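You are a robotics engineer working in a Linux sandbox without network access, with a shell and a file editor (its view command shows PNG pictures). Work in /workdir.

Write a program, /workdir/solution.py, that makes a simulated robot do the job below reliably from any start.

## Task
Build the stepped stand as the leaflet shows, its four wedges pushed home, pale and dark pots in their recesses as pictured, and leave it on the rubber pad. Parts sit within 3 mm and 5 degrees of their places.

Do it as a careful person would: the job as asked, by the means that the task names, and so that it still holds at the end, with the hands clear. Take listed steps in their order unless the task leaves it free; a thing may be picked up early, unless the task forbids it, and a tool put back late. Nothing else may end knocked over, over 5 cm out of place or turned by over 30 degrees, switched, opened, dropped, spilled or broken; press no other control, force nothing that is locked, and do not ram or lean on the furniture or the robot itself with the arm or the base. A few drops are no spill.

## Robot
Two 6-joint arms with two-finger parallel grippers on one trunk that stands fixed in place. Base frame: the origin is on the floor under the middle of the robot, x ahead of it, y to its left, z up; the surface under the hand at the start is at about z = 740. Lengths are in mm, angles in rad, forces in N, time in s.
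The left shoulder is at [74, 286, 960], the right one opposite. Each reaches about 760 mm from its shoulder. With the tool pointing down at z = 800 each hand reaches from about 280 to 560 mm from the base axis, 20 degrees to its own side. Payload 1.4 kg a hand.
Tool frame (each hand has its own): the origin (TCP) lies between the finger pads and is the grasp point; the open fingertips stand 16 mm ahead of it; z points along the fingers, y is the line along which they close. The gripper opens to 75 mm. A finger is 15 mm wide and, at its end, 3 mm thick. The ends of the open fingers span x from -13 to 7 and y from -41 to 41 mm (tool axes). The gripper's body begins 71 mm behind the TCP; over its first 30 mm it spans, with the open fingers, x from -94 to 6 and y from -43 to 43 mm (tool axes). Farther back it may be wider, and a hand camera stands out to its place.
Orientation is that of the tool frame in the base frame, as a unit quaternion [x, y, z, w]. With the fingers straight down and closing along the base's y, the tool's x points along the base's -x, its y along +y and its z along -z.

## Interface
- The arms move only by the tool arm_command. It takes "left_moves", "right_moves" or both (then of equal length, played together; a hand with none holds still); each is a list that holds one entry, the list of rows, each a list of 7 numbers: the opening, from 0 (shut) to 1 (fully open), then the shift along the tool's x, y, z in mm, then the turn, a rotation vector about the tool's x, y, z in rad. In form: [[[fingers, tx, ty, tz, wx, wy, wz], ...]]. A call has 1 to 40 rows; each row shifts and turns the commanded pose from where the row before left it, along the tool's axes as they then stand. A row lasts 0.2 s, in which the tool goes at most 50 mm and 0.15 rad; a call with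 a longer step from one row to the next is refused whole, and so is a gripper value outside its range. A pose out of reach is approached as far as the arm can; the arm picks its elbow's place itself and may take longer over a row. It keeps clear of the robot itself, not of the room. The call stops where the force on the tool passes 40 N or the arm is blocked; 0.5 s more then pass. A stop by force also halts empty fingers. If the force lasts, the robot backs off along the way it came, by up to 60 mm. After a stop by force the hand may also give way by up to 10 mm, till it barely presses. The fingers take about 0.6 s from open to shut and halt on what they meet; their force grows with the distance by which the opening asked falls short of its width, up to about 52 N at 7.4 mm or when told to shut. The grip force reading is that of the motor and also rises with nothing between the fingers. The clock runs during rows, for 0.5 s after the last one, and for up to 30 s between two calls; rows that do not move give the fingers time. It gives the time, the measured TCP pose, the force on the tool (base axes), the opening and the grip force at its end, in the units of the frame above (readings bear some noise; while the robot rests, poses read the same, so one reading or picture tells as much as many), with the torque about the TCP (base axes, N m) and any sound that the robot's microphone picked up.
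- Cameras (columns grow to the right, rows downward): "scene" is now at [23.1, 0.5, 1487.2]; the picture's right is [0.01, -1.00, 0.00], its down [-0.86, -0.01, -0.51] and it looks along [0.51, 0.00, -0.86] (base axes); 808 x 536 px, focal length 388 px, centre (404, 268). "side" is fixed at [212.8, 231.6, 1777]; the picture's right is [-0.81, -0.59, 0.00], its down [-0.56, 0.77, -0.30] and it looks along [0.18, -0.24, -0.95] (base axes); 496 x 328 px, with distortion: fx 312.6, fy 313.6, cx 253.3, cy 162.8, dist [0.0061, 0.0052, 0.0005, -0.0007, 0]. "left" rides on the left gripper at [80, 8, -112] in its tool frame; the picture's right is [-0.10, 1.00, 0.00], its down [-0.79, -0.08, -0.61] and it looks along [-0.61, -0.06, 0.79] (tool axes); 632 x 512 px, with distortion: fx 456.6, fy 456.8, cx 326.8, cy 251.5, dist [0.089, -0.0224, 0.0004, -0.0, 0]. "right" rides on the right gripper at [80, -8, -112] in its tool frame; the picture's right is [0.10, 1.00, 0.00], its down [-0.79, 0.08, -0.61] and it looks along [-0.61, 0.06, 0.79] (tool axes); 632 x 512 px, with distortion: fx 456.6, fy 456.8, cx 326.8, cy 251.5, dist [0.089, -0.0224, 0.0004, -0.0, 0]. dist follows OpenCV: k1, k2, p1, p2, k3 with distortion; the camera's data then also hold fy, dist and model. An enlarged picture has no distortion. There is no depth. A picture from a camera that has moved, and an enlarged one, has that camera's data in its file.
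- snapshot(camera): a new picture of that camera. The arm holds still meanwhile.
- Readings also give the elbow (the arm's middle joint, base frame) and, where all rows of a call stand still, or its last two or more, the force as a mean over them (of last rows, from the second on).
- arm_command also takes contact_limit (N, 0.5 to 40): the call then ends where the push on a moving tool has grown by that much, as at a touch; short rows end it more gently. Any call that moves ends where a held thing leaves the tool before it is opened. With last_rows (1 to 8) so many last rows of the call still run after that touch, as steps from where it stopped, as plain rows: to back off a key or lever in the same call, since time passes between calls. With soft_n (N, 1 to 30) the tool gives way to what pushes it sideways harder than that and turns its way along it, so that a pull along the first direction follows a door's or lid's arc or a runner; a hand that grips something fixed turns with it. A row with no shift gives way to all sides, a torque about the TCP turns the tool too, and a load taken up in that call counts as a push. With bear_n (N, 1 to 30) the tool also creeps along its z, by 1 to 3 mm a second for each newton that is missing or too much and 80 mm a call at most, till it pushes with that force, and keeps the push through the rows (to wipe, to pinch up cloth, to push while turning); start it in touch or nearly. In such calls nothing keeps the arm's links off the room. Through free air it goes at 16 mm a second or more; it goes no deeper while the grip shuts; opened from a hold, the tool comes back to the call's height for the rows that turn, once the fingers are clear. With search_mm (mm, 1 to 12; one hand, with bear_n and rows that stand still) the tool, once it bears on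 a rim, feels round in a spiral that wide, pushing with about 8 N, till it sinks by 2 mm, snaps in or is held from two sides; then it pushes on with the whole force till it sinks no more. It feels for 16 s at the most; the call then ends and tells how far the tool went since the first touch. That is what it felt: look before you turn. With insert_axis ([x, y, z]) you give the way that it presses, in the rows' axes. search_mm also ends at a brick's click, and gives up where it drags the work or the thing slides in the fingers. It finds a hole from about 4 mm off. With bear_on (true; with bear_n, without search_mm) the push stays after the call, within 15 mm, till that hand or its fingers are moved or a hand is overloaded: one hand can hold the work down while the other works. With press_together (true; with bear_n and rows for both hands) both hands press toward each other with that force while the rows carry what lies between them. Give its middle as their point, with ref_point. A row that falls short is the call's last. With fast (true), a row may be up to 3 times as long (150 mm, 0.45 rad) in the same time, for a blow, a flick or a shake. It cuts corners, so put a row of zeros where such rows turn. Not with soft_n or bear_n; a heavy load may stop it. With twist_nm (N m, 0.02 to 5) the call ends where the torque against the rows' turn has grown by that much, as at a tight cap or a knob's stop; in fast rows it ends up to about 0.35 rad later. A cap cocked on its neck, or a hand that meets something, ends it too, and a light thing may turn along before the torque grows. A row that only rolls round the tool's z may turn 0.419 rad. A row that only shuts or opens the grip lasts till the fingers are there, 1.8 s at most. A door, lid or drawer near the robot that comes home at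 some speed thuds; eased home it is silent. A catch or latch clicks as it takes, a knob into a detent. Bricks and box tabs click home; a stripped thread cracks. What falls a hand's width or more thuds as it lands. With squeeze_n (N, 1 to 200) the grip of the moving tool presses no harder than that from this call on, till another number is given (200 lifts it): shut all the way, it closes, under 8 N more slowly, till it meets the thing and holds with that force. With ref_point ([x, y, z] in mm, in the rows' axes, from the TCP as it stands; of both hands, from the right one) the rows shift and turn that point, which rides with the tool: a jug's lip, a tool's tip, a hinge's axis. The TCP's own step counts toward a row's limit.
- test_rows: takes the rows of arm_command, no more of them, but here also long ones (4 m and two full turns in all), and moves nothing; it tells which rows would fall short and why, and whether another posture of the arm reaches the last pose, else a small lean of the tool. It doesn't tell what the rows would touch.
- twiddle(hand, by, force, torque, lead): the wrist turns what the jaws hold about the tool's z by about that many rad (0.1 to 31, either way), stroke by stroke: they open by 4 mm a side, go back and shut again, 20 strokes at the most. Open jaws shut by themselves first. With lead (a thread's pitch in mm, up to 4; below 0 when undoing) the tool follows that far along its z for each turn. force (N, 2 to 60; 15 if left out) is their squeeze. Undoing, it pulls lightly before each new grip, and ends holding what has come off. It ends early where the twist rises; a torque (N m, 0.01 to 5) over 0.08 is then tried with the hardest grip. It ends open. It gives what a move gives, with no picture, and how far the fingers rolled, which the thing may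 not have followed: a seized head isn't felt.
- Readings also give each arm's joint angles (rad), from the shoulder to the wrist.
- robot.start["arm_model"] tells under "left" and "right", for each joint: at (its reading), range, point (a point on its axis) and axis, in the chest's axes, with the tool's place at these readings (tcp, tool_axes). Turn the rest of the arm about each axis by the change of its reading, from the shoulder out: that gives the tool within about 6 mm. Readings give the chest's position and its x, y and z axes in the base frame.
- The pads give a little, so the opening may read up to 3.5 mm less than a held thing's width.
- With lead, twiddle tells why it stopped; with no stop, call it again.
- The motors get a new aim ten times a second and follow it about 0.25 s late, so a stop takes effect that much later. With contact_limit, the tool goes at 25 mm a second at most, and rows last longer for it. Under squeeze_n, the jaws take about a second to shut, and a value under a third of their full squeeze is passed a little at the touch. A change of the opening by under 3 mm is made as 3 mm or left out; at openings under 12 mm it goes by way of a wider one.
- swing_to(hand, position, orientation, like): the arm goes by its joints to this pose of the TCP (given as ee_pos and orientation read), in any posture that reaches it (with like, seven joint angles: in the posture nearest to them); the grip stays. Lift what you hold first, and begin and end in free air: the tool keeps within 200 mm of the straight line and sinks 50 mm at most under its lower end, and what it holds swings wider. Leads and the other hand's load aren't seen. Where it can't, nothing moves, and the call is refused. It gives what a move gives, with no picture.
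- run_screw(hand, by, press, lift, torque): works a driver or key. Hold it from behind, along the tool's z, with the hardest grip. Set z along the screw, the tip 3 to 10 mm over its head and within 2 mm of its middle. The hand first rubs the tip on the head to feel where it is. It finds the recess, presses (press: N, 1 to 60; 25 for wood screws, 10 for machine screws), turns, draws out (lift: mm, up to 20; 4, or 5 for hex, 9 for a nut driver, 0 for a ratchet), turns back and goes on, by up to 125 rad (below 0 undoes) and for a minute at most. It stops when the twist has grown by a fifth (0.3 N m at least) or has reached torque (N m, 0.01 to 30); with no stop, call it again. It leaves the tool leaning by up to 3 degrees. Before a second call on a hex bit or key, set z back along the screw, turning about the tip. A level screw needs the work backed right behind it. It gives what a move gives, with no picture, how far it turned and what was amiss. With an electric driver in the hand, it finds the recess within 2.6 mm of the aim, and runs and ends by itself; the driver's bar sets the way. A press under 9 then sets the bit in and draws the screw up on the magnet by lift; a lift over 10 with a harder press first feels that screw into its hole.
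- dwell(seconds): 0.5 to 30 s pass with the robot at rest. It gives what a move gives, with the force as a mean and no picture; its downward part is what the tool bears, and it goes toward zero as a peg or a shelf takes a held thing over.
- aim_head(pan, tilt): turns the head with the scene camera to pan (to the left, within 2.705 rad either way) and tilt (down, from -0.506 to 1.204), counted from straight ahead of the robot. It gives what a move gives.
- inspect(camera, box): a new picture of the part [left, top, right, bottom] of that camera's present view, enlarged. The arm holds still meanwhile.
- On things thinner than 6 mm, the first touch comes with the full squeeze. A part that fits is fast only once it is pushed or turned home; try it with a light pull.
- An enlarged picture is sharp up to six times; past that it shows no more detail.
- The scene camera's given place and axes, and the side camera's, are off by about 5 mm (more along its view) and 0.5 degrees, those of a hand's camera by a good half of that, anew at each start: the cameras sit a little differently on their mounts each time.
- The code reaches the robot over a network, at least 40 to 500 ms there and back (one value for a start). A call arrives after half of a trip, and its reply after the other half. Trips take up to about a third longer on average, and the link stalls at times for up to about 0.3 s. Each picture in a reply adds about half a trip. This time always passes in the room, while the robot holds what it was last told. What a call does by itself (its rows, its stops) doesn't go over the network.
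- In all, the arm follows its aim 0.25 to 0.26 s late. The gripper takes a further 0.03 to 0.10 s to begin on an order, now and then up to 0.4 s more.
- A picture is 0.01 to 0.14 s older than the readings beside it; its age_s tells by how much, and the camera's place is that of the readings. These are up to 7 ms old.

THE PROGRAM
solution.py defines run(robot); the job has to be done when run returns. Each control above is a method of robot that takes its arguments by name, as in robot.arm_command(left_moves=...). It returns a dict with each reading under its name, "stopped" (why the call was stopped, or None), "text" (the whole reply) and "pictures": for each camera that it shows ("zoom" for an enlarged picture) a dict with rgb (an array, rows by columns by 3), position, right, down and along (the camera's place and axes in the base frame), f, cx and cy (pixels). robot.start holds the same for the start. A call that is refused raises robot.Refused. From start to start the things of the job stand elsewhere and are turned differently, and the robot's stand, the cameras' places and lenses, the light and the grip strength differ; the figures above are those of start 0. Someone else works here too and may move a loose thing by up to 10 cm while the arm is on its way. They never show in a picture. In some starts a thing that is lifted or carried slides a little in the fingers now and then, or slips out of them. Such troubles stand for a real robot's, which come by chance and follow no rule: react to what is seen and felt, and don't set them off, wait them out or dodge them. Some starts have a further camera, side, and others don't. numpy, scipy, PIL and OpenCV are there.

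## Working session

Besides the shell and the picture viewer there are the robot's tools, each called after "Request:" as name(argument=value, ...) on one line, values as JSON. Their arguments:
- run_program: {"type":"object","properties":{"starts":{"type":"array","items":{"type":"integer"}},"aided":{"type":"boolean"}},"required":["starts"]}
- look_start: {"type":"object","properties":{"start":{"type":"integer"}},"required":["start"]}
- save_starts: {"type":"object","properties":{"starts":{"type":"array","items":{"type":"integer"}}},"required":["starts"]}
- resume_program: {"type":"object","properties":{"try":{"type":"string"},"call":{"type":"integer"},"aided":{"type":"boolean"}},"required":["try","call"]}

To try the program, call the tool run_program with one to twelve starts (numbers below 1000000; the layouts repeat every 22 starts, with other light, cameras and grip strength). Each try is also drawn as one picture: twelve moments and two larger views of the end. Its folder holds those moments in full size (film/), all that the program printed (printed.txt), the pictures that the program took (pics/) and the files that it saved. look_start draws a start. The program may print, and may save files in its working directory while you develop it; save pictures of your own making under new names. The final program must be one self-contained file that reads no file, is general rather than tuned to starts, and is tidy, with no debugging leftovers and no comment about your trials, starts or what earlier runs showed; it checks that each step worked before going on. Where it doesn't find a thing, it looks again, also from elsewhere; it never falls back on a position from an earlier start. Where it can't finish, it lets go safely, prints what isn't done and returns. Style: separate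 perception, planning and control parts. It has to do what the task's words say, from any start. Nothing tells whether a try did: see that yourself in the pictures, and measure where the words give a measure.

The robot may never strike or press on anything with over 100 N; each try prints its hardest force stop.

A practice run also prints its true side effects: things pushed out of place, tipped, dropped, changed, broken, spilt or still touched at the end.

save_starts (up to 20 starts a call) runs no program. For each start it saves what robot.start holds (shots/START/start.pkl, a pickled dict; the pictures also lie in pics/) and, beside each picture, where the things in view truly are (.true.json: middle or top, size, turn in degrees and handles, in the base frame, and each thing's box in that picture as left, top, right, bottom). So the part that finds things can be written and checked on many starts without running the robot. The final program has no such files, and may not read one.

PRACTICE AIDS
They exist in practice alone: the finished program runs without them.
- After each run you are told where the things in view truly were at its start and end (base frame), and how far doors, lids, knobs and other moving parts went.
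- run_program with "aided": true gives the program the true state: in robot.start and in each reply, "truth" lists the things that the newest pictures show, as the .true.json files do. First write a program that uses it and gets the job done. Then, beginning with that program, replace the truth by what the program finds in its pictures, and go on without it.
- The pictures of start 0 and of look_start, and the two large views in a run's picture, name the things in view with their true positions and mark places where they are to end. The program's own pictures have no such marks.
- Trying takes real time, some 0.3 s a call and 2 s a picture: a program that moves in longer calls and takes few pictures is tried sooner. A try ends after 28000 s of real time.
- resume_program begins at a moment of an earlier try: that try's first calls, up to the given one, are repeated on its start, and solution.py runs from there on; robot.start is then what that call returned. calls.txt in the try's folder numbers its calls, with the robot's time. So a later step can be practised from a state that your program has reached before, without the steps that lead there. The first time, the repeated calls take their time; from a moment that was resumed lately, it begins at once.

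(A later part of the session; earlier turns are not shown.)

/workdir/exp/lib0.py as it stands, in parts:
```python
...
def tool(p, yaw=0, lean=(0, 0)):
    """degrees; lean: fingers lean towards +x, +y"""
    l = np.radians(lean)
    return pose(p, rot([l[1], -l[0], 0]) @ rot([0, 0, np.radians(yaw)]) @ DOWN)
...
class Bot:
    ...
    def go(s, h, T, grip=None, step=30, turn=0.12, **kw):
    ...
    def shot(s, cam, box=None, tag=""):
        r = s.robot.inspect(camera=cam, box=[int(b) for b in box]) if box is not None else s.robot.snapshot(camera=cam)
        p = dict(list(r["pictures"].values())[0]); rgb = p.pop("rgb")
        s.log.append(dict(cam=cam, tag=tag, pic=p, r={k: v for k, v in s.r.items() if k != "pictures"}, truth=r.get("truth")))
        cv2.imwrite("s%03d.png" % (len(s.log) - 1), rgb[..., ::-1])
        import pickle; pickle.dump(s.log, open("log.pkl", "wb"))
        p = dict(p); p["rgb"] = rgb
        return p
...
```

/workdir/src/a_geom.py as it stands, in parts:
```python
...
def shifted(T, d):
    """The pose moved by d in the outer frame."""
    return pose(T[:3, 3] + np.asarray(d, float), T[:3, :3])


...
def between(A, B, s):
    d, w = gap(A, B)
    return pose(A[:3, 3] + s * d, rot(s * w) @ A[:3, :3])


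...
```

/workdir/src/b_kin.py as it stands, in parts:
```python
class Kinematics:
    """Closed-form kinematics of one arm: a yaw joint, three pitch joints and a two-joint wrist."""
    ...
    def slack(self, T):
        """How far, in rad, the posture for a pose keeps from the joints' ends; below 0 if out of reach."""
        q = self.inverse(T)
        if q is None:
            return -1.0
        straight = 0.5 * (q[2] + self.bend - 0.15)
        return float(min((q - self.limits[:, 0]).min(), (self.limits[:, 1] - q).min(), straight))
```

View /workdir/pics/a.png

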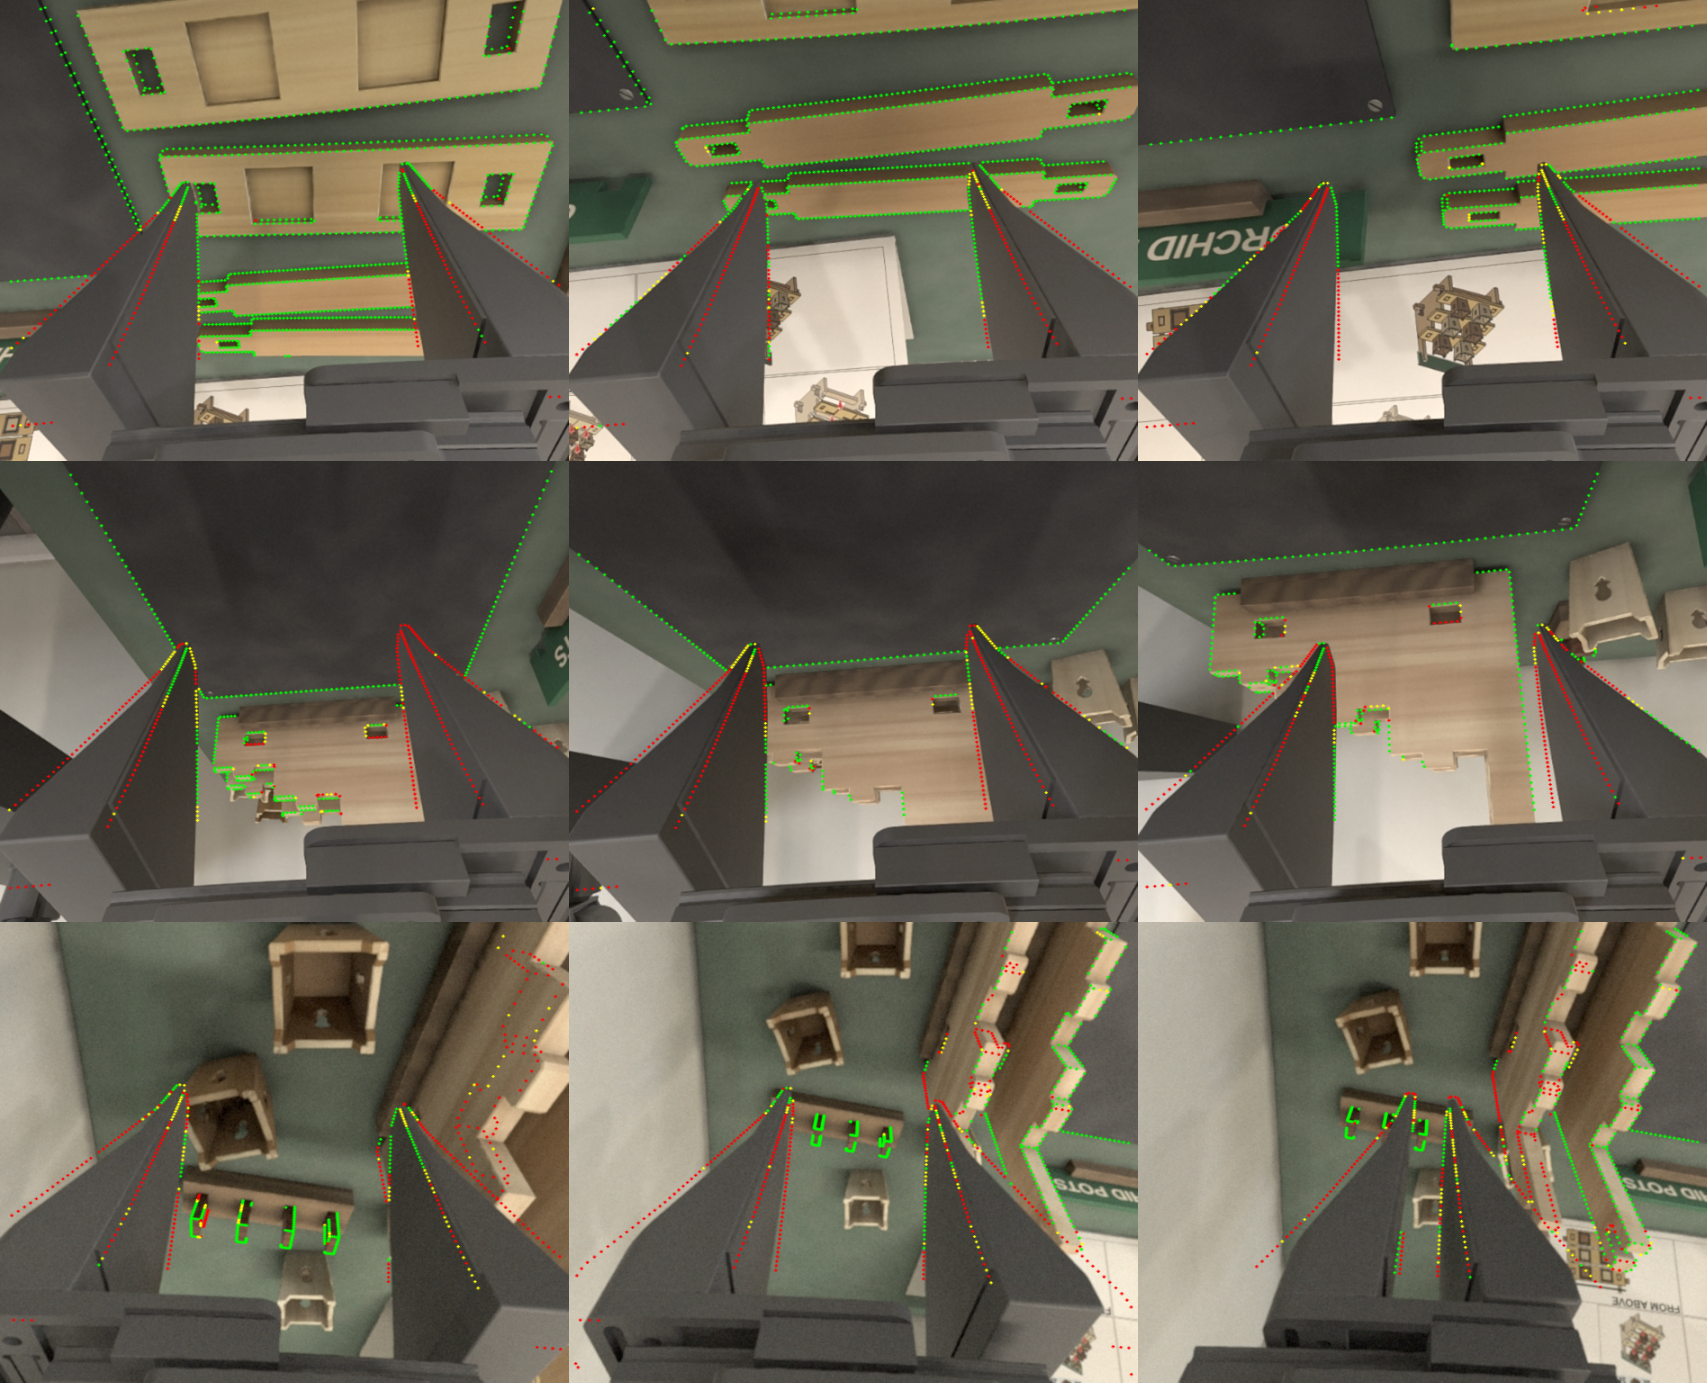

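```bash
cd /workdir; cat > exp/e3.py <<'EOF'
def box_of(pic, pts):
    q = np.array(pts, float) - pic["position"]; d = q @ pic["along"]
    u = pic["f"] * (q @ pic["right"]) / d + pic["cx"]; v = pic["f"] * (q @ pic["down"]) / d + pic["cy"]
    return [max(0, u.min()), max(0, v.min()), min(808, u.max()), min(536, v.max())]
def run(robot):
    b = Bot(robot)
    pad = np.array([t for t in robot.start["truth"] if "pad" in t["name"]][0]["top"])
    b.go("left", tool((300, 400, 985), 0, (15, 0)), grip=0.1)
    b.go("right", tool((290, pad[1] - 360, 1010), 0, (15, 0)), grip=0.1)
    b.r = robot.aim_head(pan=float(np.arctan2(pad[1], pad[0])), tilt=1.04)
    sc = b.shot("scene")
    def tile(x, y, z=(0, 60)): b.shot("scene", box_of(sc, [pad + (i, j, k) for i in x for j in y for k in z]))
    tile((-160, 280), (100, 450), (0, 10)); tile((-140, 220), (-150, 150)); tile((-160, 330), (-450, -130)); tile((240, 330), (-220, 200), (0, 280))
    tile((260, 300), (-170, -30), (0, 80))
    if TOUR:
        K = {h: Kinematics(robot.start["arm_model"][h], np.array(robot.start["chest position"])) for h in ("left", "right")}
        rng = np.random.default_rng(int(pad[0] + pad[1] + robot.start["pictures"]["scene"]["f"]))
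        for h in ("left", "right"):
            n = 0
            if h == "right": b.go(h, tool((330, pad[1] - 200, 1010), 0, (15, 0))); b.go(h, tool((330, pad[1] - 20, 1010), 0, (15, 0)))
            else: b.go(h, tool((350, pad[1] + 200, 950), 0, (15, 0)))
            while n < 22:
                yaw = rng.uniform(-100, 40) if h == "left" else rng.uniform(-40, 100); a = rng.uniform(0, 40)
                y = rng.uniform(20, 280) if h == "left" else rng.uniform(0, 70)
                p = pad + (rng.uniform(0, 120), y, rng.uniform(60, 220))
                T = tool(p, yaw, (a * np.cos(np.radians(yaw)), a * np.sin(np.radians(yaw))))
                if min(K[h].slack(between(b.cmd[h], T, s)) for s in np.linspace(0.1, 1, 10)) < 0.05: continue
                n += 1; b.go(h, T); b.shot(h)
                if n % 4 == 0: b.go(h, shifted(T, rng.normal(0, 3, 3))); b.shot(h)
            if h == "left": b.go(h, tool((350, pad[1] + 200, 950), 0, (15, 0))); b.go("left", tool((300, 400, 985), 0, (15, 0)))
EOF
(cat src/a_geom.py src/b_kin.py exp/lib0.py; echo "TOUR=True"; cat exp/e3.py) > solution.py
```

```text
(no output)
```

Request:
run_program(starts=[0,1,2,4,7,8], aided=true)

```text
start 0: the program ran to its end; ended at 155 s after 122 calls; force stops 0; side effects: none; picture: runs/006_start0/film.png
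truly, at the start (base frame, mm): rubber pad top [415.0, 0.0, 744.0], turned -90.0 degrees; stepped side board middle [399.0, -179.0, 847.0], turned 0.0 degrees; stepped side board middle [399.0, -231.0, 847.0], turned 0.0 degrees; tenoned stretcher middle [567.0, 265.0, 746.0], turned -90.0 degrees; tenoned stretcher middle [631.0, 211.0, 746.0], turned -91.0 degrees; wedge middle [570.0, -259.0, 765.0], turned 0.0 degrees; wedge middle [570.0, -293.0, 765.0], turned 0.0 degrees; wedge middle [570.0, -361.0, 765.0], turned 0.0 degrees; step shelf middle [316.0, 274.0, 745.0], turned -95.0 degrees; pale little pot middle [301.0, -360.0, 768.0], turned 123.0 degrees; dark little pot middle [572.0, -185.0, 768.0], turned -32.0 degrees; step shelf middle [403.0, 262.0, 745.0], turned -90.0 degrees; dark little pot middle [383.0, -283.0, 768.0], turned 42.0 degrees; pale little pot middle [461.0, -361.0, 768.0], turned -78.0 degrees; step shelf middle [491.0, 262.0, 745.0], turned -90.0 degrees; pale little pot middle [483.0, -289.0, 768.0], turned 7.0 degrees
truly, at the end (base frame, mm): rubber pad top [415.0, 0.0, 744.0], turned -90.0 degrees; stepped side board middle [399.0, -179.0, 847.0], turned 0.0 degrees; stepped side board middle [399.0, -231.0, 847.0], turned 0.0 degrees; tenoned stretcher middle [567.0, 265.0, 746.0], turned -90.0 degrees; tenoned stretcher middle [631.0, 211.0, 746.0], turned -91.0 degrees; wedge middle [570.0, -259.0, 765.0], turned 0.0 degrees; wedge middle [570.0, -293.0, 765.0], turned 0.0 degrees; wedge middle [570.0, -327.0, 765.0], turned 0.0 degrees; wedge middle [570.0, -361.0, 765.0], turned 0.0 degrees; step shelf middle [316.0, 274.0, 745.0], turned -95.0 degrees; pale little pot middle [301.0, -360.0, 768.0], turned 123.0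 degrees; dark little pot middle [572.0, -185.0, 768.0], turned -32.0 degrees; step shelf middle [403.0, 262.0, 745.0], turned -90.0 degrees; dark little pot middle [383.0, -283.0, 768.0], turned 42.0 degrees; step shelf middle [491.0, 262.0, 745.0], turned -90.0 degrees; pale little pot middle [483.0, -289.0, 768.0], turned 7.0 degrees
.1] q [0.553, 0.648, 0.0, 1.236, 0.991, 1.0, -1.1] F [1.1, -0.2, 0.5] open 8.3 []
right [467.   1. 833.] err [0.2 0.  2.4] [ 0.3 -0.2 -0. ] q [0.6, 0.895, 0.0, 1.107, 0.895, 1.258, -0.897] F [-4.8, -2.9, 0.1] open 8.3 []
right [455.  33. 894.] err [-0.7  0.5  2.6] [ 0.2 -0.1  0.1] q [0.756, 0.976, 0.0, 0.716, 1.264, 1.963, 1.124] F [-4.4, -4.7, -1.6] open 8.3 []
right [486.  17. 878.] err [-1.3  1.3  2.6] [-0.1 -0.2 -0.4] q [0.579, 0.789, 0.0, 1.164, 0.733, 1.22, -0.616] F [-3.4, -1.8, -0.5] open 8.3 []
right [526.   4. 845.] err [-0.4  2.3  3.2] [ 0.3 -0.6  0.1] q [0.564, 1.021, 0.0, 0.84, 0.86, 1.426, -0.326] F [-6.0, -3.1, -0.6] open 8.3 []
right [524.   3. 850.] err [-2.   2.4 -3.3] [-0.2  0.1  0.1] q [0.565, 1.018, 0.0, 0.85, 0.867, 1.426, -0.323] F [5.3, 4.5, -0.6] open 8.3 []
right [457.   3. 832.] err [-1.9 -0.7 -2.4] [-0.1  0.3 -0.2] q [0.653, 0.862, 0.0, 1.189, 0.777, 1.585, 0.049] F [1.9, 2.0, -0.5] open 8.3 []
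right [439.   6. 842.] err [-0.3  0.  -1.3] [-0.3  0.2 -0.4] q [0.695, 0.661, 0.0, 1.532, 0.473, 1.658, 0.164] F [2.2, 1.2, 0.7] open 8.3 []
right [441.  17. 919.] err [0.  0.7 2.6] [ 0.  -0.2 -0.1] q [0.756, 0.651, 0.0, 1.216, 0.869, 1.913, 0.667] F [-2.2, -2.5, -1.4] open 8.3 []
right [499.  43. 870.] err [-1.   0.8  4. ] [-0.2 -0.5 -0.5] q [0.703, 0.848, 0.0, 1.098, 0.651, 1.777, 0.314] F [-4.4, -3.5, -0.4] open 8.3 []
right [498.  47. 875.] err [ 0.1 -0.2  3. ] [-0.3 -0.4 -0.3] q [0.707, 0.857, 0.0, 1.066, 0.674, 1.775, 0.314] F [-1.1, -0.5, -0.3] open 8.3 []
right [506.  59. 919.] err [-0.   1.5  4. ] [ 0.1 -0.5 -0.1] q [0.62, 0.836, 0.0, 0.963, 0.728, 1.255, -0.424] F [4.6, 2.9, 0.3] open 8.3 []
right [466.  29. 816.] err [0.6 0.3 1.4] [ 0.1 -0.2 -0. ] q [0.761, 1.004, 0.0, 0.993, 0.944, 2.058, 1.162] F [-2.1, -2.3, 0.5] open 8.3 []
right [529.  22. 886.] err [-0.5  0.9  1.9] [ 0.2 -0.2 -0.4] q [0.557, 0.829, 0.0, 1.103, 0.597, 1.323, -0.34] F [-3.6, -1.8, 0.1] open 8.3 []
right [463.  14. 909.] err [-0.4  0.3 -3.2] [-0.3  0.3 -0.2] q [0.688, 0.745, 0.0, 1.11, 0.871, 1.73, 0.339] F [-3.8, -2.9, -1.5] open 8.3 []
right [470.   9. 908.] err [-1.1  2.3  2.9] [-0.1 -0.3 -0.2] q [0.674, 0.745, 0.0, 1.094, 0.873, 1.73, 0.325] F [3.6, 2.5, 0.2] open 8.3 []
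right [468.  21. 854.] err [-0.5  1.   2.6] [-0.  -0.4 -0.1] q [0.623, 0.866, 0.0, 1.089, 0.859, 1.248, -0.768] F [-6.0, -3.7, -1.2] open 8.3 []
right [514.   5. 934.] err [-0.4  1.5  3. ] [ 0.  -0.3 -0. ] q [0.609, 0.976, 0.0, 0.576, 1.143, 1.67, 0.201] F [-6.2, -3.7, -1.8] open 8.3 []

start 1: the program ran to its end; ended at 155 s after 122 calls; force stops 0; side effects: none; picture: runs/006_start1/film.png
truly, at the start (base frame, mm): rubber pad top [415.0, -50.0, 744.0], turned -90.0 degrees; stepped side board middle [400.0, -229.0, 847.0], turned 0.0 degrees; stepped side board middle [400.0, -281.0, 847.0], turned 0.0 degrees; tenoned stretcher middle [571.0, 219.0, 746.0], turned -87.0 degrees; tenoned stretcher middle [628.0, 194.0, 746.0], turned -89.0 degrees; wedge middle [570.0, -309.0, 765.0], turned 0.0 degrees; wedge middle [570.0, -343.0, 765.0], turned 0.0 degrees; wedge middle [570.0, -377.0, 765.0], turned 0.0 degrees; wedge middle [570.0, -411.0, 765.0], turned 0.0 degrees; step shelf middle [313.0, 216.0, 745.0], turned -94.0 degrees; pale little pot middle [297.0, -336.0, 768.0], turned -102.0 degrees; dark little pot middle [330.0, -440.0, 768.0], turned -151.0 degrees; step shelf middle [403.0, 212.0, 745.0], turned -90.0 degrees; dark little pot middle [424.0, -422.0, 768.0], turned 95.0 degrees; pale little pot middle [587.0, -215.0, 768.0], turned -46.0 degrees; step shelf middle [500.0, 237.0, 745.0], turned -92.0 degrees
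truly, at the end (base frame, mm): rubber pad top [415.0, -50.0, 744.0], turned -90.0 degrees; stepped side board middle [400.0, -229.0, 847.0], turned 0.0 degrees; stepped side board middle [400.0, -281.0, 847.0], turned 0.0 degrees; tenoned stretcher middle [571.0, 219.0, 746.0], turned -87.0 degrees; tenoned stretcher middle [628.0, 194.0, 746.0], turned -89.0 degrees; wedge middle [570.0, -309.0, 765.0], turned 0.0 degrees; wedge middle [570.0, -343.0, 765.0], turned 0.0 degrees; wedge middle [570.0, -377.0, 765.0], turned 0.0 degrees; wedge middle [570.0, -411.0, 765.0], turned 0.0 degrees; step shelf middle [313.0, 216.0, 745.0], turned -94.0 degrees; pale little pot middle [297.0, -336.0, 768.0], turned -102.0 degrees; dark little pot middle [330.0, -440.0, 768.0], turned -151.0 degrees; step shelf middle [403.0, 212.0, 745.0], turned -90.0 degrees; dark little pot middle [424.0, -422.0, 768.0], turned 95.0 degrees; pale little pot middle [587.0, -215.0, 768.0], turned -46.0 degrees; step shelf middle [500.0, 237.0, 745.0], turned -92.0 degrees
2] q [0.771, 0.817, 0.0, 1.079, 1.197, 2.037, 1.447] F [1.4, 1.7, -1.1] open 8.1 []
right [485.   3. 869.] err [-0.2 -1.2 -4. ] [-0.2 -0.  -0.2] q [0.7, 0.815, 0.0, 1.166, 0.789, 2.016, 0.831] F [0.7, -0.4, 0.5] open 8.1 []
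right [466. -38. 901.] err [0.4 0.5 1.3] [ 0.1 -0.1 -0.3] q [0.574, 0.855, 0.0, 0.904, 1.148, 1.567, -0.014] F [-5.3, -3.1, -1.6] open 8.1 []
right [447.  18. 904.] err [ 0.6  0.7 -0.8] [-0.1  0.2  0.4] q [0.695, 0.667, 0.0, 1.262, 0.749, 1.618, 0.094] F [-2.1, -1.5, -0.2] open 8.1 []
right [485. -13. 938.] err [-0.4  1.2  0.9] [ 0.1 -0.1  0.1] q [0.651, 0.653, 0.0, 1.164, 0.831, 1.864, 0.497] F [0.5, 1.0, 0.1] open 8.1 []
right [481. -14. 940.] err [ 0.1  0.4 -2.8] [-0.   0.3  0.2] q [0.653, 0.646, 0.0, 1.182, 0.829, 1.866, 0.503] F [2.2, 1.6, 0.8] open 8.1 []
right [455. -46. 853.] err [-1.5  1.4 -0.8] [-0.3 -0.2 -0. ] q [0.454, 0.572, 0.0, 1.676, 0.447, 1.037, -0.822] F [0.2, 0.2, -0.6] open 8.1 []
right [426.   0. 887.] err [-0.1 -0.1  1.9] [ 0.4 -0.2  0.2] q [0.712, 0.716, 0.0, 1.208, 0.976, 1.836, 0.831] F [-2.4, -4.2, -1.3] open 8.1 []
right [455. -36. 936.] err [-0.9  0.5  1.4] [-0.  -0.4 -0. ] q [0.51, 0.576, 0.0, 1.274, 0.927, 1.143, -0.84] F [-3.9, -1.6, -1.2] open 8.1 []
right [469.  -1. 855.] err [ 0.1 -0.2  1.6] [0.2 0.1 0.2] q [0.628, 0.923, 0.0, 0.963, 0.979, 1.513, -0.192] F [-4.7, -4.0, -0.3] open 8.1 []
right [468.   2. 853.] err [-0.5 -0.   2.2] [0.2 0.1 0.2] q [0.635, 0.927, 0.0, 0.962, 0.974, 1.513, -0.185] F [-3.7, -4.2, -1.2] open 8.1 []
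right [458.  -8. 868.] err [-1.2  2.9  0.2] [ 0.3 -0.3  0.4] q [0.628, 0.949, 0.0, 0.866, 1.147, 1.686, 0.599] F [4.6, 4.0, 0.7] open 8.1 []
right [454. -10. 828.] err [-1.8  2.3 -2.8] [-0.2  0.1  0.1] q [0.616, 0.726, 0.0, 1.473, 0.522, 1.41, -0.346] F [-2.5, -0.9, -0.4] open 8.1 []
right [429.  19. 820.] err [ 2.2 -0.   0.6] [ 0.2 -0.1 -0.4] q [0.703, 0.913, 0.0, 1.122, 0.951, 1.332, -0.998] F [0.1, -0.2, -1.3] open 8.1 []
right [527. -43. 840.] err [-0.7  2.   1.5] [0.2 0.1 0.2] q [0.553, 1.042, 0.0, 0.808, 1.054, 1.936, 0.981] F [-5.5, -3.1, -1.1] open 8.1 []
right [531. -41. 840.] err [-0.2  1.8  1.6] [0.1 0.  0.2] q [0.552, 1.07, 0.0, 0.756, 1.077, 1.936, 0.981] F [-2.7, -1.4, -0.8] open 8.1 []
right [484. -20. 842.] err [-0.7  2.6  2.1] [-0.1 -0.1 -0.2] q [0.492, 0.74, 0.0, 1.408, 0.56, 1.091, -0.791] F [2.0, 0.4, 0.2] open 8.1 []
right [496. -10. 847.] err [ 0.5 -0.6  2.2] [ 0.2 -0.3  0.2] q [0.576, 0.855, 0.0, 1.14, 0.738, 1.499, -0.164] F [-1.7, -1.5, -0.5] open 8.1 []

start 2: the program ran to its end; ended at 122 s after 122 calls; force stops 0; side effects: none; picture: runs/006_start2/film.png
truly, at the start (base frame, mm): rubber pad top [415.0, -50.0, 744.0], turned -90.0 degrees; stepped side board middle [399.0, -229.0, 847.0], turned 0.0 degrees; stepped side board middle [399.0, -281.0, 847.0], turned 0.0 degrees; tenoned stretcher middle [574.0, 221.0, 746.0], turned -88.0 degrees; tenoned stretcher middle [629.0, 215.0, 746.0], turned -90.0 degrees; wedge middle [570.0, -309.0, 765.0], turned 0.0 degrees; wedge middle [570.0, -343.0, 765.0], turned 0.0 degrees; wedge middle [570.0, -411.0, 765.0], turned 0.0 degrees; step shelf middle [305.0, 221.0, 745.0], turned -93.0 degrees; pale little pot middle [590.0, -215.0, 768.0], turned -18.0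 degrees; dark little pot middle [302.0, -388.0, 768.0], turned -105.0 degrees; step shelf middle [407.0, 222.0, 745.0], turned -94.0 degrees; dark little pot middle [380.0, -382.0, 768.0], turned -25.0 degrees; pale little pot middle [413.0, -465.0, 768.0], turned 93.0 degrees; step shelf middle [491.0, 212.0, 745.0], turned -90.0 degrees; pale little pot middle [472.0, -375.0, 768.0], turned 95.0 degrees
truly, at the end (base frame, mm): rubber pad top [415.0, -50.0, 744.0], turned -90.0 degrees; stepped side board middle [399.0, -229.0, 847.0], turned 0.0 degrees; stepped side board middle [399.0, -281.0, 847.0], turned 0.0 degrees; tenoned stretcher middle [574.0, 221.0, 746.0], turned -88.0 degrees; tenoned stretcher middle [629.0, 215.0, 746.0], turned -90.0 degrees; wedge middle [570.0, -309.0, 765.0], turned 0.0 degrees; wedge middle [570.0, -411.0, 765.0], turned 0.0 degrees; step shelf middle [305.0, 221.0, 745.0], turned -93.0 degrees; pale little pot middle [590.0, -215.0, 768.0], turned -18.0 degrees; dark little pot middle [302.0, -388.0, 768.0], turned -105.0 degrees; step shelf middle [407.0, 222.0, 745.0], turned -94.0 degrees; dark little pot middle [380.0, -382.0, 768.0], turned -25.0 degrees; pale little pot middle [413.0, -465.0, 768.0], turned 93.0 degrees; step shelf middle [491.0, 212.0, 745.0], turned -90.0 degrees; pale little pot middle [472.0, -375.0, 768.0], turned 95.0 degrees; dark little pot middle [670.0, -359.0, 768.0], turned -49.0 degrees
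 q [0.616, 0.627, 0.0, 1.663, 0.239, 1.414, -0.223] F [0.9, 0.2, 0.8] open 7.5 []
right [502. -26. 853.] err [0.3 1.  2.5] [ 0.1 -0.2  0. ] q [0.565, 1.168, 0.0, 0.496, 1.325, 1.403, -0.845] F [-0.6, 0.6, -0.2] open 7.5 []
right [417.  -4. 930.] err [ 0.7  0.4 -1.5] [-0.2  0.1  0.1] q [0.735, 0.752, 0.0, 0.979, 1.314, 1.937, 1.3] F [-3.4, -4.1, -1.4] open 7.5 []
right [462. -42. 953.] err [-2.1  0.6 -2.5] [-0.4  0.3 -0.3] q [0.578, 0.618, 0.0, 1.134, 0.998, 1.609, 0.086] F [0.4, 0.5, -0.7] open 7.5 []
right [421.   3. 876.] err [ 0.6 -1.2 -0. ] [ 0.  -0.1 -0.4] q [0.641, 0.651, 0.0, 1.377, 0.808, 1.22, -0.833] F [0.8, 1.2, 0.2] open 7.5 []
right [423.   4. 880.] err [ 0.9 -0.6  1.3] [ 0.1 -0.3 -0.2] q [0.641, 0.653, 0.0, 1.358, 0.824, 1.22, -0.836] F [-1.3, -1.4, -0.9] open 7.5 []
right [442.  -6. 909.] err [-1.4  0.6 -1.1] [-0.   0.1  0.5] q [0.632, 0.642, 0.0, 1.267, 0.853, 1.381, -0.44] F [3.5, 2.1, 0.6] open 7.5 []
right [525.  -7. 864.] err [-1.  -0.9  1.4] [-0.2 -0.1  0.1] q [0.632, 0.757, 0.0, 1.332, 0.445, 1.916, 0.447] F [-0.1, -1.2, 0.5] open 7.5 []
right [444.  17. 809.] err [-1.2 -0.6 -0.9] [-0.1  0.1  0. ] q [0.73, 0.719, 0.0, 1.592, 0.316, 1.777, 0.347] F [2.0, 1.4, -0.5] open 7.5 []
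right [514. -33. 813.] err [-0.   1.3  2.4] [ 0.1 -0.3  0.3] q [0.48, 0.845, 0.0, 1.325, 0.513, 1.26, -0.557] F [3.1, 0.6, -0.5] open 7.5 []
right [520. -36. 814.] err [-0.2  0.5  1.5] [ 0.2 -0.3  0. ] q [0.468, 0.862, 0.0, 1.293, 0.531, 1.258, -0.565] F [-4.0, -1.4, 0.6] open 7.5 []
right [515. -45. 837.] err [0.3 0.3 1.7] [ 0.  -0.1  0. ] q [0.51, 0.932, 0.0, 1.028, 0.834, 1.56, -0.031] F [-5.3, -3.0, -0.8] open 7.5 []
right [422. -30. 862.] err [ 0.5 -0.5 -3.7] [-0.   0.   0.1] q [0.663, 0.386, 0.0, 1.979, 0.091, 1.665, 0.117] F [2.5, 3.3, -0.9] open 7.5 []
right [479. -37. 928.] err [-1.2  3.  -0.9] [-0.1 -0.1  0.1] q [0.565, 0.737, 0.0, 1.03, 1.007, 1.562, -0.033] F [-3.7, -2.3, -1.2] open 7.5 []
right [418. -10. 864.] err [-0.1  0.5  2. ] [ 0.2 -0.4 -0.2] q [0.707, 0.916, 0.0, 0.941, 1.201, 1.543, -0.391] F [-4.9, -4.1, -0.3] open 7.5 []
right [423. -18. 864.] err [0.3 1.9 2. ] [ 0.2 -0.4 -0.1] q [0.691, 0.915, 0.0, 0.942, 1.201, 1.541, -0.41] F [-2.2, -1.2, -0.3] open 7.5 []
right [442. -21. 879.] err [-1.2  0.5  2. ] [ 0.3 -0.   0.4] q [0.651, 1.061, 0.0, 0.611, 1.408, 1.553, -0.244] F [-1.8, -0.6, -1.4] open 7.5 []
right [423.  16. 890.] err [-0.1  0.8  1.2] [ 0.2 -0.1  0.1] q [0.803, 0.801, 0.0, 1.058, 1.161, 2.059, 1.325] F [2.8, 3.8, 0.5] open 7.5 []

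start 4: the program ran to its end; ended at 143 s after 122 calls; force stops 0; side effects: none; picture: runs/006_start4/film.png
truly, at the start (base frame, mm): rubber pad top [415.0, 0.0, 744.0], turned -90.0 degrees; stepped side board middle [399.0, -179.0, 847.0], turned 0.0 degrees; stepped side board middle [399.0, -231.0, 847.0], turned 0.0 degrees; tenoned stretcher middle [576.0, 254.0, 746.0], turned -89.0 degrees; tenoned stretcher middle [626.0, 274.0, 746.0], turned -90.0 degrees; wedge middle [570.0, -259.0, 765.0], turned 0.0 degrees; wedge middle [570.0, -293.0, 765.0], turned 0.0 degrees; wedge middle [570.0, -327.0, 765.0], turned 0.0 degrees; wedge middle [570.0, -361.0, 765.0], turned 0.0 degrees; step shelf middle [313.0, 268.0, 745.0], turned -90.0 degrees; pale little pot middle [377.0, -361.0, 768.0], turned 75.0 degrees; dark little pot middle [287.0, -316.0, 768.0], turned 53.0 degrees; step shelf middle [409.0, 265.0, 745.0], turned -93.0 degrees; dark little pot middle [582.0, -157.0, 768.0], turned -27.0 degrees; pale little pot middle [710.0, -237.0, 768.0], turned -124.0 degrees; step shelf middle [498.0, 277.0, 745.0], turned -89.0 degrees
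truly, at the end (base frame, mm): rubber pad top [415.0, 0.0, 744.0], turned -90.0 degrees; stepped side board middle [399.0, -179.0, 847.0], turned 0.0 degrees; stepped side board middle [399.0, -231.0, 847.0], turned 0.0 degrees; tenoned stretcher middle [576.0, 254.0, 746.0], turned -89.0 degrees; tenoned stretcher middle [626.0, 274.0, 746.0], turned -90.0 degrees; wedge middle [570.0, -259.0, 765.0], turned 0.0 degrees; wedge middle [570.0, -327.0, 765.0], turned 0.0 degrees; wedge middle [570.0, -361.0, 765.0], turned 0.0 degrees; step shelf middle [313.0, 268.0, 745.0], turned -90.0 degrees; pale little pot middle [377.0, -361.0, 768.0], turned 75.0 degrees; dark little pot middle [287.0, -316.0, 768.0], turned 53.0 degrees; step shelf middle [409.0, 265.0, 745.0], turned -93.0 degrees; dark little pot middle [582.0, -157.0, 768.0], turned -27.0 degrees; pale little pot middle [710.0, -237.0, 768.0], turned -124.0 degrees; step shelf middle [498.0, 277.0, 745.0], turned -89.0 degrees; pale little pot middle [496.0, -376.0, 768.0], turned -40.0 degrees
 q [0.66, 0.895, 0.0, 0.759, 1.012, 1.396, -0.33] F [-2.8, -2.1, -1.6] open 8.1 []
right [452.  42. 925.] err [-1.8 -1.4 -2.7] [-0.5  0.5 -0. ] q [0.824, 1.04, 0.0, 0.511, 1.431, 2.142, 1.26] F [2.2, 2.0, 0.9] open 8.1 []
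right [473.  38. 905.] err [-3.7  0.9 -5.2] [-0.5  0.4  0.1] q [0.78, 0.726, 0.0, 1.22, 0.686, 2.011, 0.635] F [1.8, 2.6, -0.4] open 8.1 []
right [419.  38. 809.] err [-2.  -4.4 -2.9] [-1.   0.6 -0.2] q [0.777, 1.253, 0.0, 0.536, 1.321, 1.559, -0.318] F [5.0, 4.4, -0.6] open 8.1 []
right [471.  20. 904.] err [-3.3  0.1 -5. ] [-0.7  0.4  0.3] q [0.665, 0.859, 0.0, 0.927, 0.984, 1.546, -0.077] F [-3.5, -2.1, -0.9] open 8.1 []
right [468.  18. 901.] err [-1.6  1.3 -2.1] [-0.4 -0.   0.3] q [0.663, 0.84, 0.0, 0.962, 0.96, 1.546, -0.077] F [-0.4, -0.2, 0.3] open 8.1 []
right [422.  47. 844.] err [-0.2 -1.3  2.9] [ 0.1 -0.1 -0.3] q [0.731, 0.796, 0.0, 1.246, 0.764, 1.326, -0.616] F [-0.2, 0.1, 0.1] open 8.1 []
right [526.  66. 845.] err [-3.  -0.3  2.1] [-0.  -0.1  0.3] q [0.648, 0.908, 0.0, 1.154, 0.398, 1.454, -0.147] F [-3.8, -2.0, 0.3] open 8.1 []
right [505.  25. 907.] err [-2.9  1.9 -1.8] [-0.2  0.1  0.3] q [0.618, 0.747, 0.0, 1.166, 0.628, 1.471, -0.145] F [0.1, 0.8, -1.2] open 8.1 []
right [446.   7. 938.] err [-1.1 -0.1 -4.8] [-0.4  0.1  0.4] q [0.714, 0.625, 0.0, 1.211, 0.867, 1.803, 0.443] F [-0.1, -0.4, -1.6] open 8.1 []
right [450.   9. 938.] err [-1.5  0.6  1.4] [-0.  -0.3  0.4] q [0.714, 0.628, 0.0, 1.187, 0.878, 1.803, 0.443] F [-1.1, -0.1, -0.1] open 8.1 []
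right [509.  51. 885.] err [-2.1 -0.4  0.2] [-0.4  0.2 -0.3] q [0.614, 0.799, 0.0, 1.183, 0.52, 1.312, -0.332] F [-3.6, -1.2, -0.2] open 8.1 []
right [430.  42. 887.] err [-1.5 -1.2  0.2] [-0.4  0.3  0.1] q [0.749, 0.977, 0.0, 0.738, 1.222, 1.454, -0.499] F [-5.1, -4.4, -0.6] open 8.1 []
right [417.  69. 846.] err [-1.6 -0.2  2.3] [-0.2  0.2  0.1] q [0.801, 1.1, 0.0, 0.663, 1.18, 1.59, 0.094] F [-1.3, -2.1, 0.5] open 8.1 []
right [508.  57. 875.] err [-4.2 -2.8 -6.6] [-1.5  1.6 -0. ] q [0.663, 1.161, 0.0, 0.487, 1.08, 1.492, -0.164] F [-0.2, 0.3, 0.4] open 8.1 []
right [505.  59. 876.] err [ 0.2 -1.7 -2.8] [-0.6  0.5 -0.1] q [0.667, 1.127, 0.0, 0.541, 1.037, 1.494, -0.161] F [-4.1, -3.3, -1.2] open 8.1 []
right [482.  66. 845.] err [1.1 0.7 2.1] [ 0.3 -0.6  0.3] q [0.707, 0.819, 0.0, 1.288, 0.407, 1.524, -0.07] F [0.2, 0.0, -1.5] open 8.1 []
right [440.  23. 870.] err [0.3 0.8 2.6] [ 0.2 -0.4  0.3] q [0.703, 0.976, 0.0, 0.799, 1.152, 1.6, 0.131] F [1.3, 1.3, 1.7] open 8.1 []

start 7: the program ran to its end; ended at 115 s after 122 calls; force stops 0; side effects: none; picture: runs/006_start7/film.png
truly, at the start (base frame, mm): rubber pad top [415.0, 0.0, 744.0], turned -90.0 degrees; stepped side board middle [399.0, -179.0, 847.0], turned 0.0 degrees; stepped side board middle [399.0, -231.0, 847.0], turned 0.0 degrees; tenoned stretcher middle [567.0, 265.0, 746.0], turned -90.0 degrees; tenoned stretcher middle [621.0, 272.0, 746.0], turned -93.0 degrees; wedge middle [570.0, -259.0, 765.0], turned 0.0 degrees; wedge middle [570.0, -293.0, 765.0], turned 0.0 degrees; wedge middle [570.0, -327.0, 765.0], turned 0.0 degrees; wedge middle [570.0, -361.0, 765.0], turned 0.0 degrees; step shelf middle [315.0, 262.0, 745.0], turned -90.0 degrees; pale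 little pot middle [307.0, -285.0, 768.0], turned -104.0 degrees; dark little pot middle [319.0, -389.0, 768.0], turned -15.0 degrees; step shelf middle [403.0, 262.0, 745.0], turned -90.0 degrees; dark little pot middle [389.0, -309.0, 768.0], turned -79.0 degrees; pale little pot middle [571.0, -187.0, 768.0], turned 27.0 degrees; step shelf middle [485.0, 274.0, 745.0], turned -94.0 degrees
truly, at the end (base frame, mm): rubber pad top [415.0, 0.0, 744.0], turned -90.0 degrees; stepped side board middle [399.0, -179.0, 847.0], turned 0.0 degrees; stepped side board middle [399.0, -231.0, 847.0], turned 0.0 degrees; tenoned stretcher middle [567.0, 265.0, 746.0], turned -90.0 degrees; tenoned stretcher middle [621.0, 272.0, 746.0], turned -93.0 degrees; wedge middle [570.0, -259.0, 765.0], turned 0.0 degrees; wedge middle [570.0, -293.0, 765.0], turned 0.0 degrees; wedge middle [570.0, -327.0, 765.0], turned 0.0 degrees; wedge middle [570.0, -361.0, 765.0], turned 0.0 degrees; step shelf middle [315.0, 262.0, 745.0], turned -90.0 degrees; pale little pot middle [307.0, -285.0, 768.0], turned -104.0 degrees; dark little pot middle [319.0, -389.0, 768.0], turned -15.0 degrees; step shelf middle [403.0, 262.0, 745.0], turned -90.0 degrees; dark little pot middle [389.0, -309.0, 768.0], turned -79.0 degrees; pale little pot middle [571.0, -187.0, 768.0], turned 27.0 degrees; step shelf middle [485.0, 274.0, 745.0], turned -94.0 degrees
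] q [0.688, 0.792, 0.0, 0.871, 1.248, 1.342, -0.764] F [-1.9, -1.8, -1.1] open 7.8 []
right [525.  15. 863.] err [-1.   1.4  0.5] [ 0.1 -0.1  0.3] q [0.572, 0.922, 0.0, 0.991, 0.719, 1.41, -0.279] F [1.1, 1.1, 0.8] open 7.8 []
right [449.  13. 926.] err [-0.   2.2 -2.6] [0. 0. 0.] q [0.709, 0.611, 0.0, 1.285, 0.749, 1.726, 0.279] F [2.1, 2.2, 0.7] open 7.8 []
right [511.   4. 828.] err [-2.1 -0.1 -0.6] [-0.1 -0.1  0.3] q [0.607, 1.096, 0.0, 0.759, 0.974, 1.712, 0.403] F [-5.6, -3.9, -0.9] open 7.8 []
right [490.  41. 939.] err [-1.3  2.1 -5.8] [-0.2  0.8  0.2] q [0.754, 0.792, 0.0, 0.977, 0.843, 1.983, 0.597] F [-0.7, -0.6, -1.4] open 7.8 []
right [488.  43. 935.] err [-0.6  0.9 -3.5] [-0.1  0.8  0.1] q [0.757, 0.789, 0.0, 0.993, 0.833, 1.984, 0.6] F [1.3, 1.2, -0.1] open 7.8 []
right [415.   7. 952.] err [-0.2  0.9  1.2] [-0.3 -0.3 -0.3] q [0.635, 0.525, 0.0, 1.299, 0.918, 1.166, -0.761] F [0.9, 0.3, 0.8] open 7.8 []
right [430.  12. 880.] err [-0.2  0.2  1. ] [-0.1 -0.3  0.2] q [0.749, 0.623, 0.0, 1.424, 0.668, 1.834, 0.518] F [-1.1, -1.1, -1.0] open 7.8 []
right [490.  39. 901.] err [-0.5  1.   0.9] [-0.1 -0.  -0. ] q [0.637, 0.785, 0.0, 1.096, 0.712, 1.395, -0.283] F [-4.2, -3.5, -0.5] open 7.8 []
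right [433.  62. 860.] err [ 0.2 -0.2  0.3] [ 0.  -0.2  0.1] q [0.768, 1.086, 0.0, 0.641, 1.178, 1.637, 0.26] F [0.9, 0.4, -0.1] open 7.8 []
right [428.  65. 862.] err [ 1.   1.1 -0.9] [ 0.  -0.   0.1] q [0.78, 1.084, 0.0, 0.641, 1.182, 1.637, 0.271] F [2.5, 2.2, 0.6] open 7.8 []
right [440.  52. 941.] err [-0.7  1.2  1.6] [ 0.2  0.2 -0.1] q [0.817, 0.922, 0.0, 0.642, 1.295, 1.993, 0.963] F [-2.1, -2.6, -1.3] open 7.8 []
right [441.  15. 857.] err [-0.2  0.7 -0.8] [-0.2  0.  -0.4] q [0.679, 0.628, 0.0, 1.536, 0.45, 1.501, -0.127] F [0.2, -0.1, -0.2] open 7.8 []
right [433.  30. 842.] err [-1.1  0.1 -2.1] [-0.3  0.4  0. ] q [0.714, 0.599, 0.0, 1.702, 0.213, 1.51, -0.086] F [3.3, 3.1, -0.7] open 7.8 []
right [477.  36. 847.] err [-0.7  0.9  2. ] [ 0.1 -0.1 -0.2] q [0.581, 0.974, 0.0, 0.942, 0.953, 1.026, -1.077] F [-0.6, -0.4, -1.5] open 7.8 []
right [477.  36. 848.] err [-1.1  0.8  1. ] [-0.  -0.  -0.2] q [0.581, 0.974, 0.0, 0.942, 0.953, 1.026, -1.075] F [-1.1, 0.2, 0.2] open 7.8 []
right [471.   9. 846.] err [ 0.  -0.1  1. ] [0.1 0.3 0.1] q [0.771, 0.81, 0.0, 1.281, 0.705, 2.183, 1.009] F [-2.1, -2.5, 0.3] open 7.8 []
right [485.  35. 884.] err [-0.6 -0.7  1.1] [-0.1 -0.2 -0.3] q [0.77, 0.918, 0.0, 0.916, 0.963, 2.117, 0.965] F [-3.2, -4.5, 0.0] open 7.8 []

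start 8: the program ran to its end; ended at 131 s after 122 calls; force stops 0; side effects: none; picture: runs/006_start8/film.png
truly, at the start (base frame, mm): rubber pad top [415.0, 0.0, 744.0], turned -90.0 degrees; stepped side board middle [399.0, -179.0, 847.0], turned 0.0 degrees; stepped side board middle [399.0, -231.0, 847.0], turned 0.0 degrees; tenoned stretcher middle [569.0, 252.0, 746.0], turned -88.0 degrees; tenoned stretcher middle [629.0, 254.0, 746.0], turned -90.0 degrees; wedge middle [570.0, -259.0, 765.0], turned 0.0 degrees; wedge middle [570.0, -293.0, 765.0], turned 0.0 degrees; wedge middle [570.0, -327.0, 765.0], turned 0.0 degrees; wedge middle [570.0, -361.0, 765.0], turned 0.0 degrees; step shelf middle [314.0, 260.0, 745.0], turned -90.0 degrees; pale little pot middle [323.0, -298.0, 768.0], turned 44.0 degrees; dark little pot middle [317.0, -396.0, 768.0], turned -92.0 degrees; step shelf middle [414.0, 266.0, 745.0], turned -90.0 degrees; dark little pot middle [429.0, -301.0, 768.0], turned -67.0 degrees; pale little pot middle [394.0, -383.0, 768.0], turned -77.0 degrees; step shelf middle [498.0, 261.0, 745.0], turned -88.0 degrees
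truly, at the end (base frame, mm): rubber pad top [415.0, 0.0, 744.0], turned -90.0 degrees; stepped side board middle [399.0, -179.0, 847.0], turned 0.0 degrees; stepped side board middle [399.0, -231.0, 847.0], turned 0.0 degrees; tenoned stretcher middle [569.0, 252.0, 746.0], turned -88.0 degrees; tenoned stretcher middle [629.0, 254.0, 746.0], turned -90.0 degrees; wedge middle [570.0, -259.0, 765.0], turned 0.0 degrees; wedge middle [570.0, -293.0, 765.0], turned 0.0 degrees; wedge middle [570.0, -327.0, 765.0], turned 0.0 degrees; wedge middle [570.0, -361.0, 765.0], turned 0.0 degrees; step shelf middle [314.0, 260.0, 745.0], turned -90.0 degrees; pale little pot middle [323.0, -298.0, 768.0], turned 44.0 degrees; dark little pot middle [317.0, -396.0, 768.0], turned -92.0 degrees; step shelf middle [414.0, 266.0, 745.0], turned -90.0 degrees; dark little pot middle [429.0, -301.0, 768.0], turned -67.0 degrees; pale little pot middle [394.0, -383.0, 768.0], turned -77.0 degrees; step shelf middle [498.0, 261.0, 745.0], turned -88.0 degrees
 [0.646, 0.719, 0.0, 1.098, 0.827, 1.33, -0.429] F [1.7, 1.6, 1.6] open 6.5 []
right [475.  30. 963.] err [-0.6  1.6  1.4] [-0.2 -0.1 -0.2] q [0.609, 0.887, 0.0, 0.637, 1.218, 1.19, -0.726] F [-3.3, -2.3, -1.3] open 6.5 []
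right [418.  68. 814.] err [ 1.  -0.3  2.2] [ 0.2 -0.1  0.1] q [0.787, 1.134, 0.0, 0.719, 1.117, 1.655, 0.469] F [-3.9, -5.2, 0.3] open 6.5 []
right [477.  59. 856.] err [-1.6 -1.1 -0.6] [-0.2  0.1 -0.2] q [0.703, 1.068, 0.0, 0.709, 1.005, 1.466, -0.276] F [-4.3, -3.2, -1.1] open 6.5 []
right [439.  68. 815.] err [ 2.  -0.5  2.4] [-0.2 -0.1 -0.4] q [0.761, 1.136, 0.0, 0.71, 1.101, 1.36, -0.824] F [-2.8, -1.0, 0.4] open 6.5 []
right [437.  62. 816.] err [-0.  -1.3 -3.8] [-0.7  0.4 -0.4] q [0.757, 1.107, 0.0, 0.791, 1.066, 1.36, -0.827] F [4.4, 4.4, -0.4] open 6.5 []
right [422.  32. 891.] err [ 2.4 -0.8  0.9] [ 0.4 -0.2 -0.1] q [0.759, 0.873, 0.0, 0.911, 1.206, 1.868, 1.11] F [5.2, 5.0, 0.1] open 6.5 []
right [481.  12. 938.] err [-0.4 -0.1 -1.9] [-0.3  0.4 -0.4] q [0.654, 0.628, 0.0, 1.234, 0.695, 1.66, 0.133] F [1.8, 1.7, 0.7] open 6.5 []
right [517.  45. 895.] err [-0.7 -1.   1.4] [-0.   0.2  0. ] q [0.686, 0.869, 0.0, 0.988, 0.7, 1.791, 0.318] F [-3.3, -3.4, -1.2] open 6.5 []
right [465.  18. 810.] err [0.4 1.4 2.8] [ 0.1 -0.5  0.1] q [0.677, 0.974, 0.0, 1.052, 0.819, 1.689, 0.361] F [4.5, 5.0, -0.1] open 6.5 []
right [467.  18. 808.] err [-0.9 -0.1  2.6] [-0.1 -0.1  0. ] q [0.672, 0.981, 0.0, 1.045, 0.824, 1.686, 0.358] F [-1.7, -0.8, 0.0] open 6.5 []
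right [445.  29. 879.] err [ 0.4 -0.9  2.8] [-0.2 -0.1 -0.1] q [0.719, 1.084, 0.0, 0.553, 1.34, 1.456, -0.628] F [-3.1, -2.0, -0.4] open 6.5 []
right [416.  30. 819.] err [-1.2 -0.3 -2.4] [-0.3  0.5  0.1] q [0.764, 0.761, 0.0, 1.438, 0.569, 1.689, 0.286] F [1.5, 1.1, 0.4] open 6.5 []
right [501.   8. 824.] err [-0.3 -1.1  1. ] [-0.3  0.1 -0.1] q [0.562, 0.789, 0.0, 1.424, 0.346, 1.33, -0.351] F [-4.5, -1.8, 0.3] open 6.5 []
right [434.  13. 850.] err [ 0.7 -1.6  2.4] [-0.  -0.1 -0.2] q [0.658, 0.977, 0.0, 0.874, 1.222, 1.703, 1.093] F [-2.3, -2.2, -0.2] open 6.5 []
right [433.  14. 854.] err [ 1.  -0.8  1.4] [ 0.  -0.  -0.2] q [0.663, 0.977, 0.0, 0.866, 1.232, 1.703, 1.096] F [-2.3, -1.0, -0.2] open 6.5 []
right [423.   9. 950.] err [ 0.5 -1.4 -2.6] [-0.2  0.3 -0.3] q [0.787, 0.45, 0.0, 1.47, 0.688, 1.955, 0.56] F [-2.7, -1.3, -0.9] open 6.5 []
right [429.  61. 826.] err [ 0.4 -1.4  1.8] [ 0.  -0.3 -0.4] q [0.775, 1.004, 0.0, 0.929, 0.942, 1.653, 0.286] F [-3.0, -2.5, -0.2] open 6.5 []
```

```bash
cd /workdir; (cat src/a_geom.py src/b_kin.py exp/lib0.py; echo "TOUR=False"; cat exp/e3.py) > solution.py; ls runs
```

```text
002_start7
003_start7
004_start7
005_start7
006_start0
006_start1
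006_start2
006_start4
006_start7
006_start8
```

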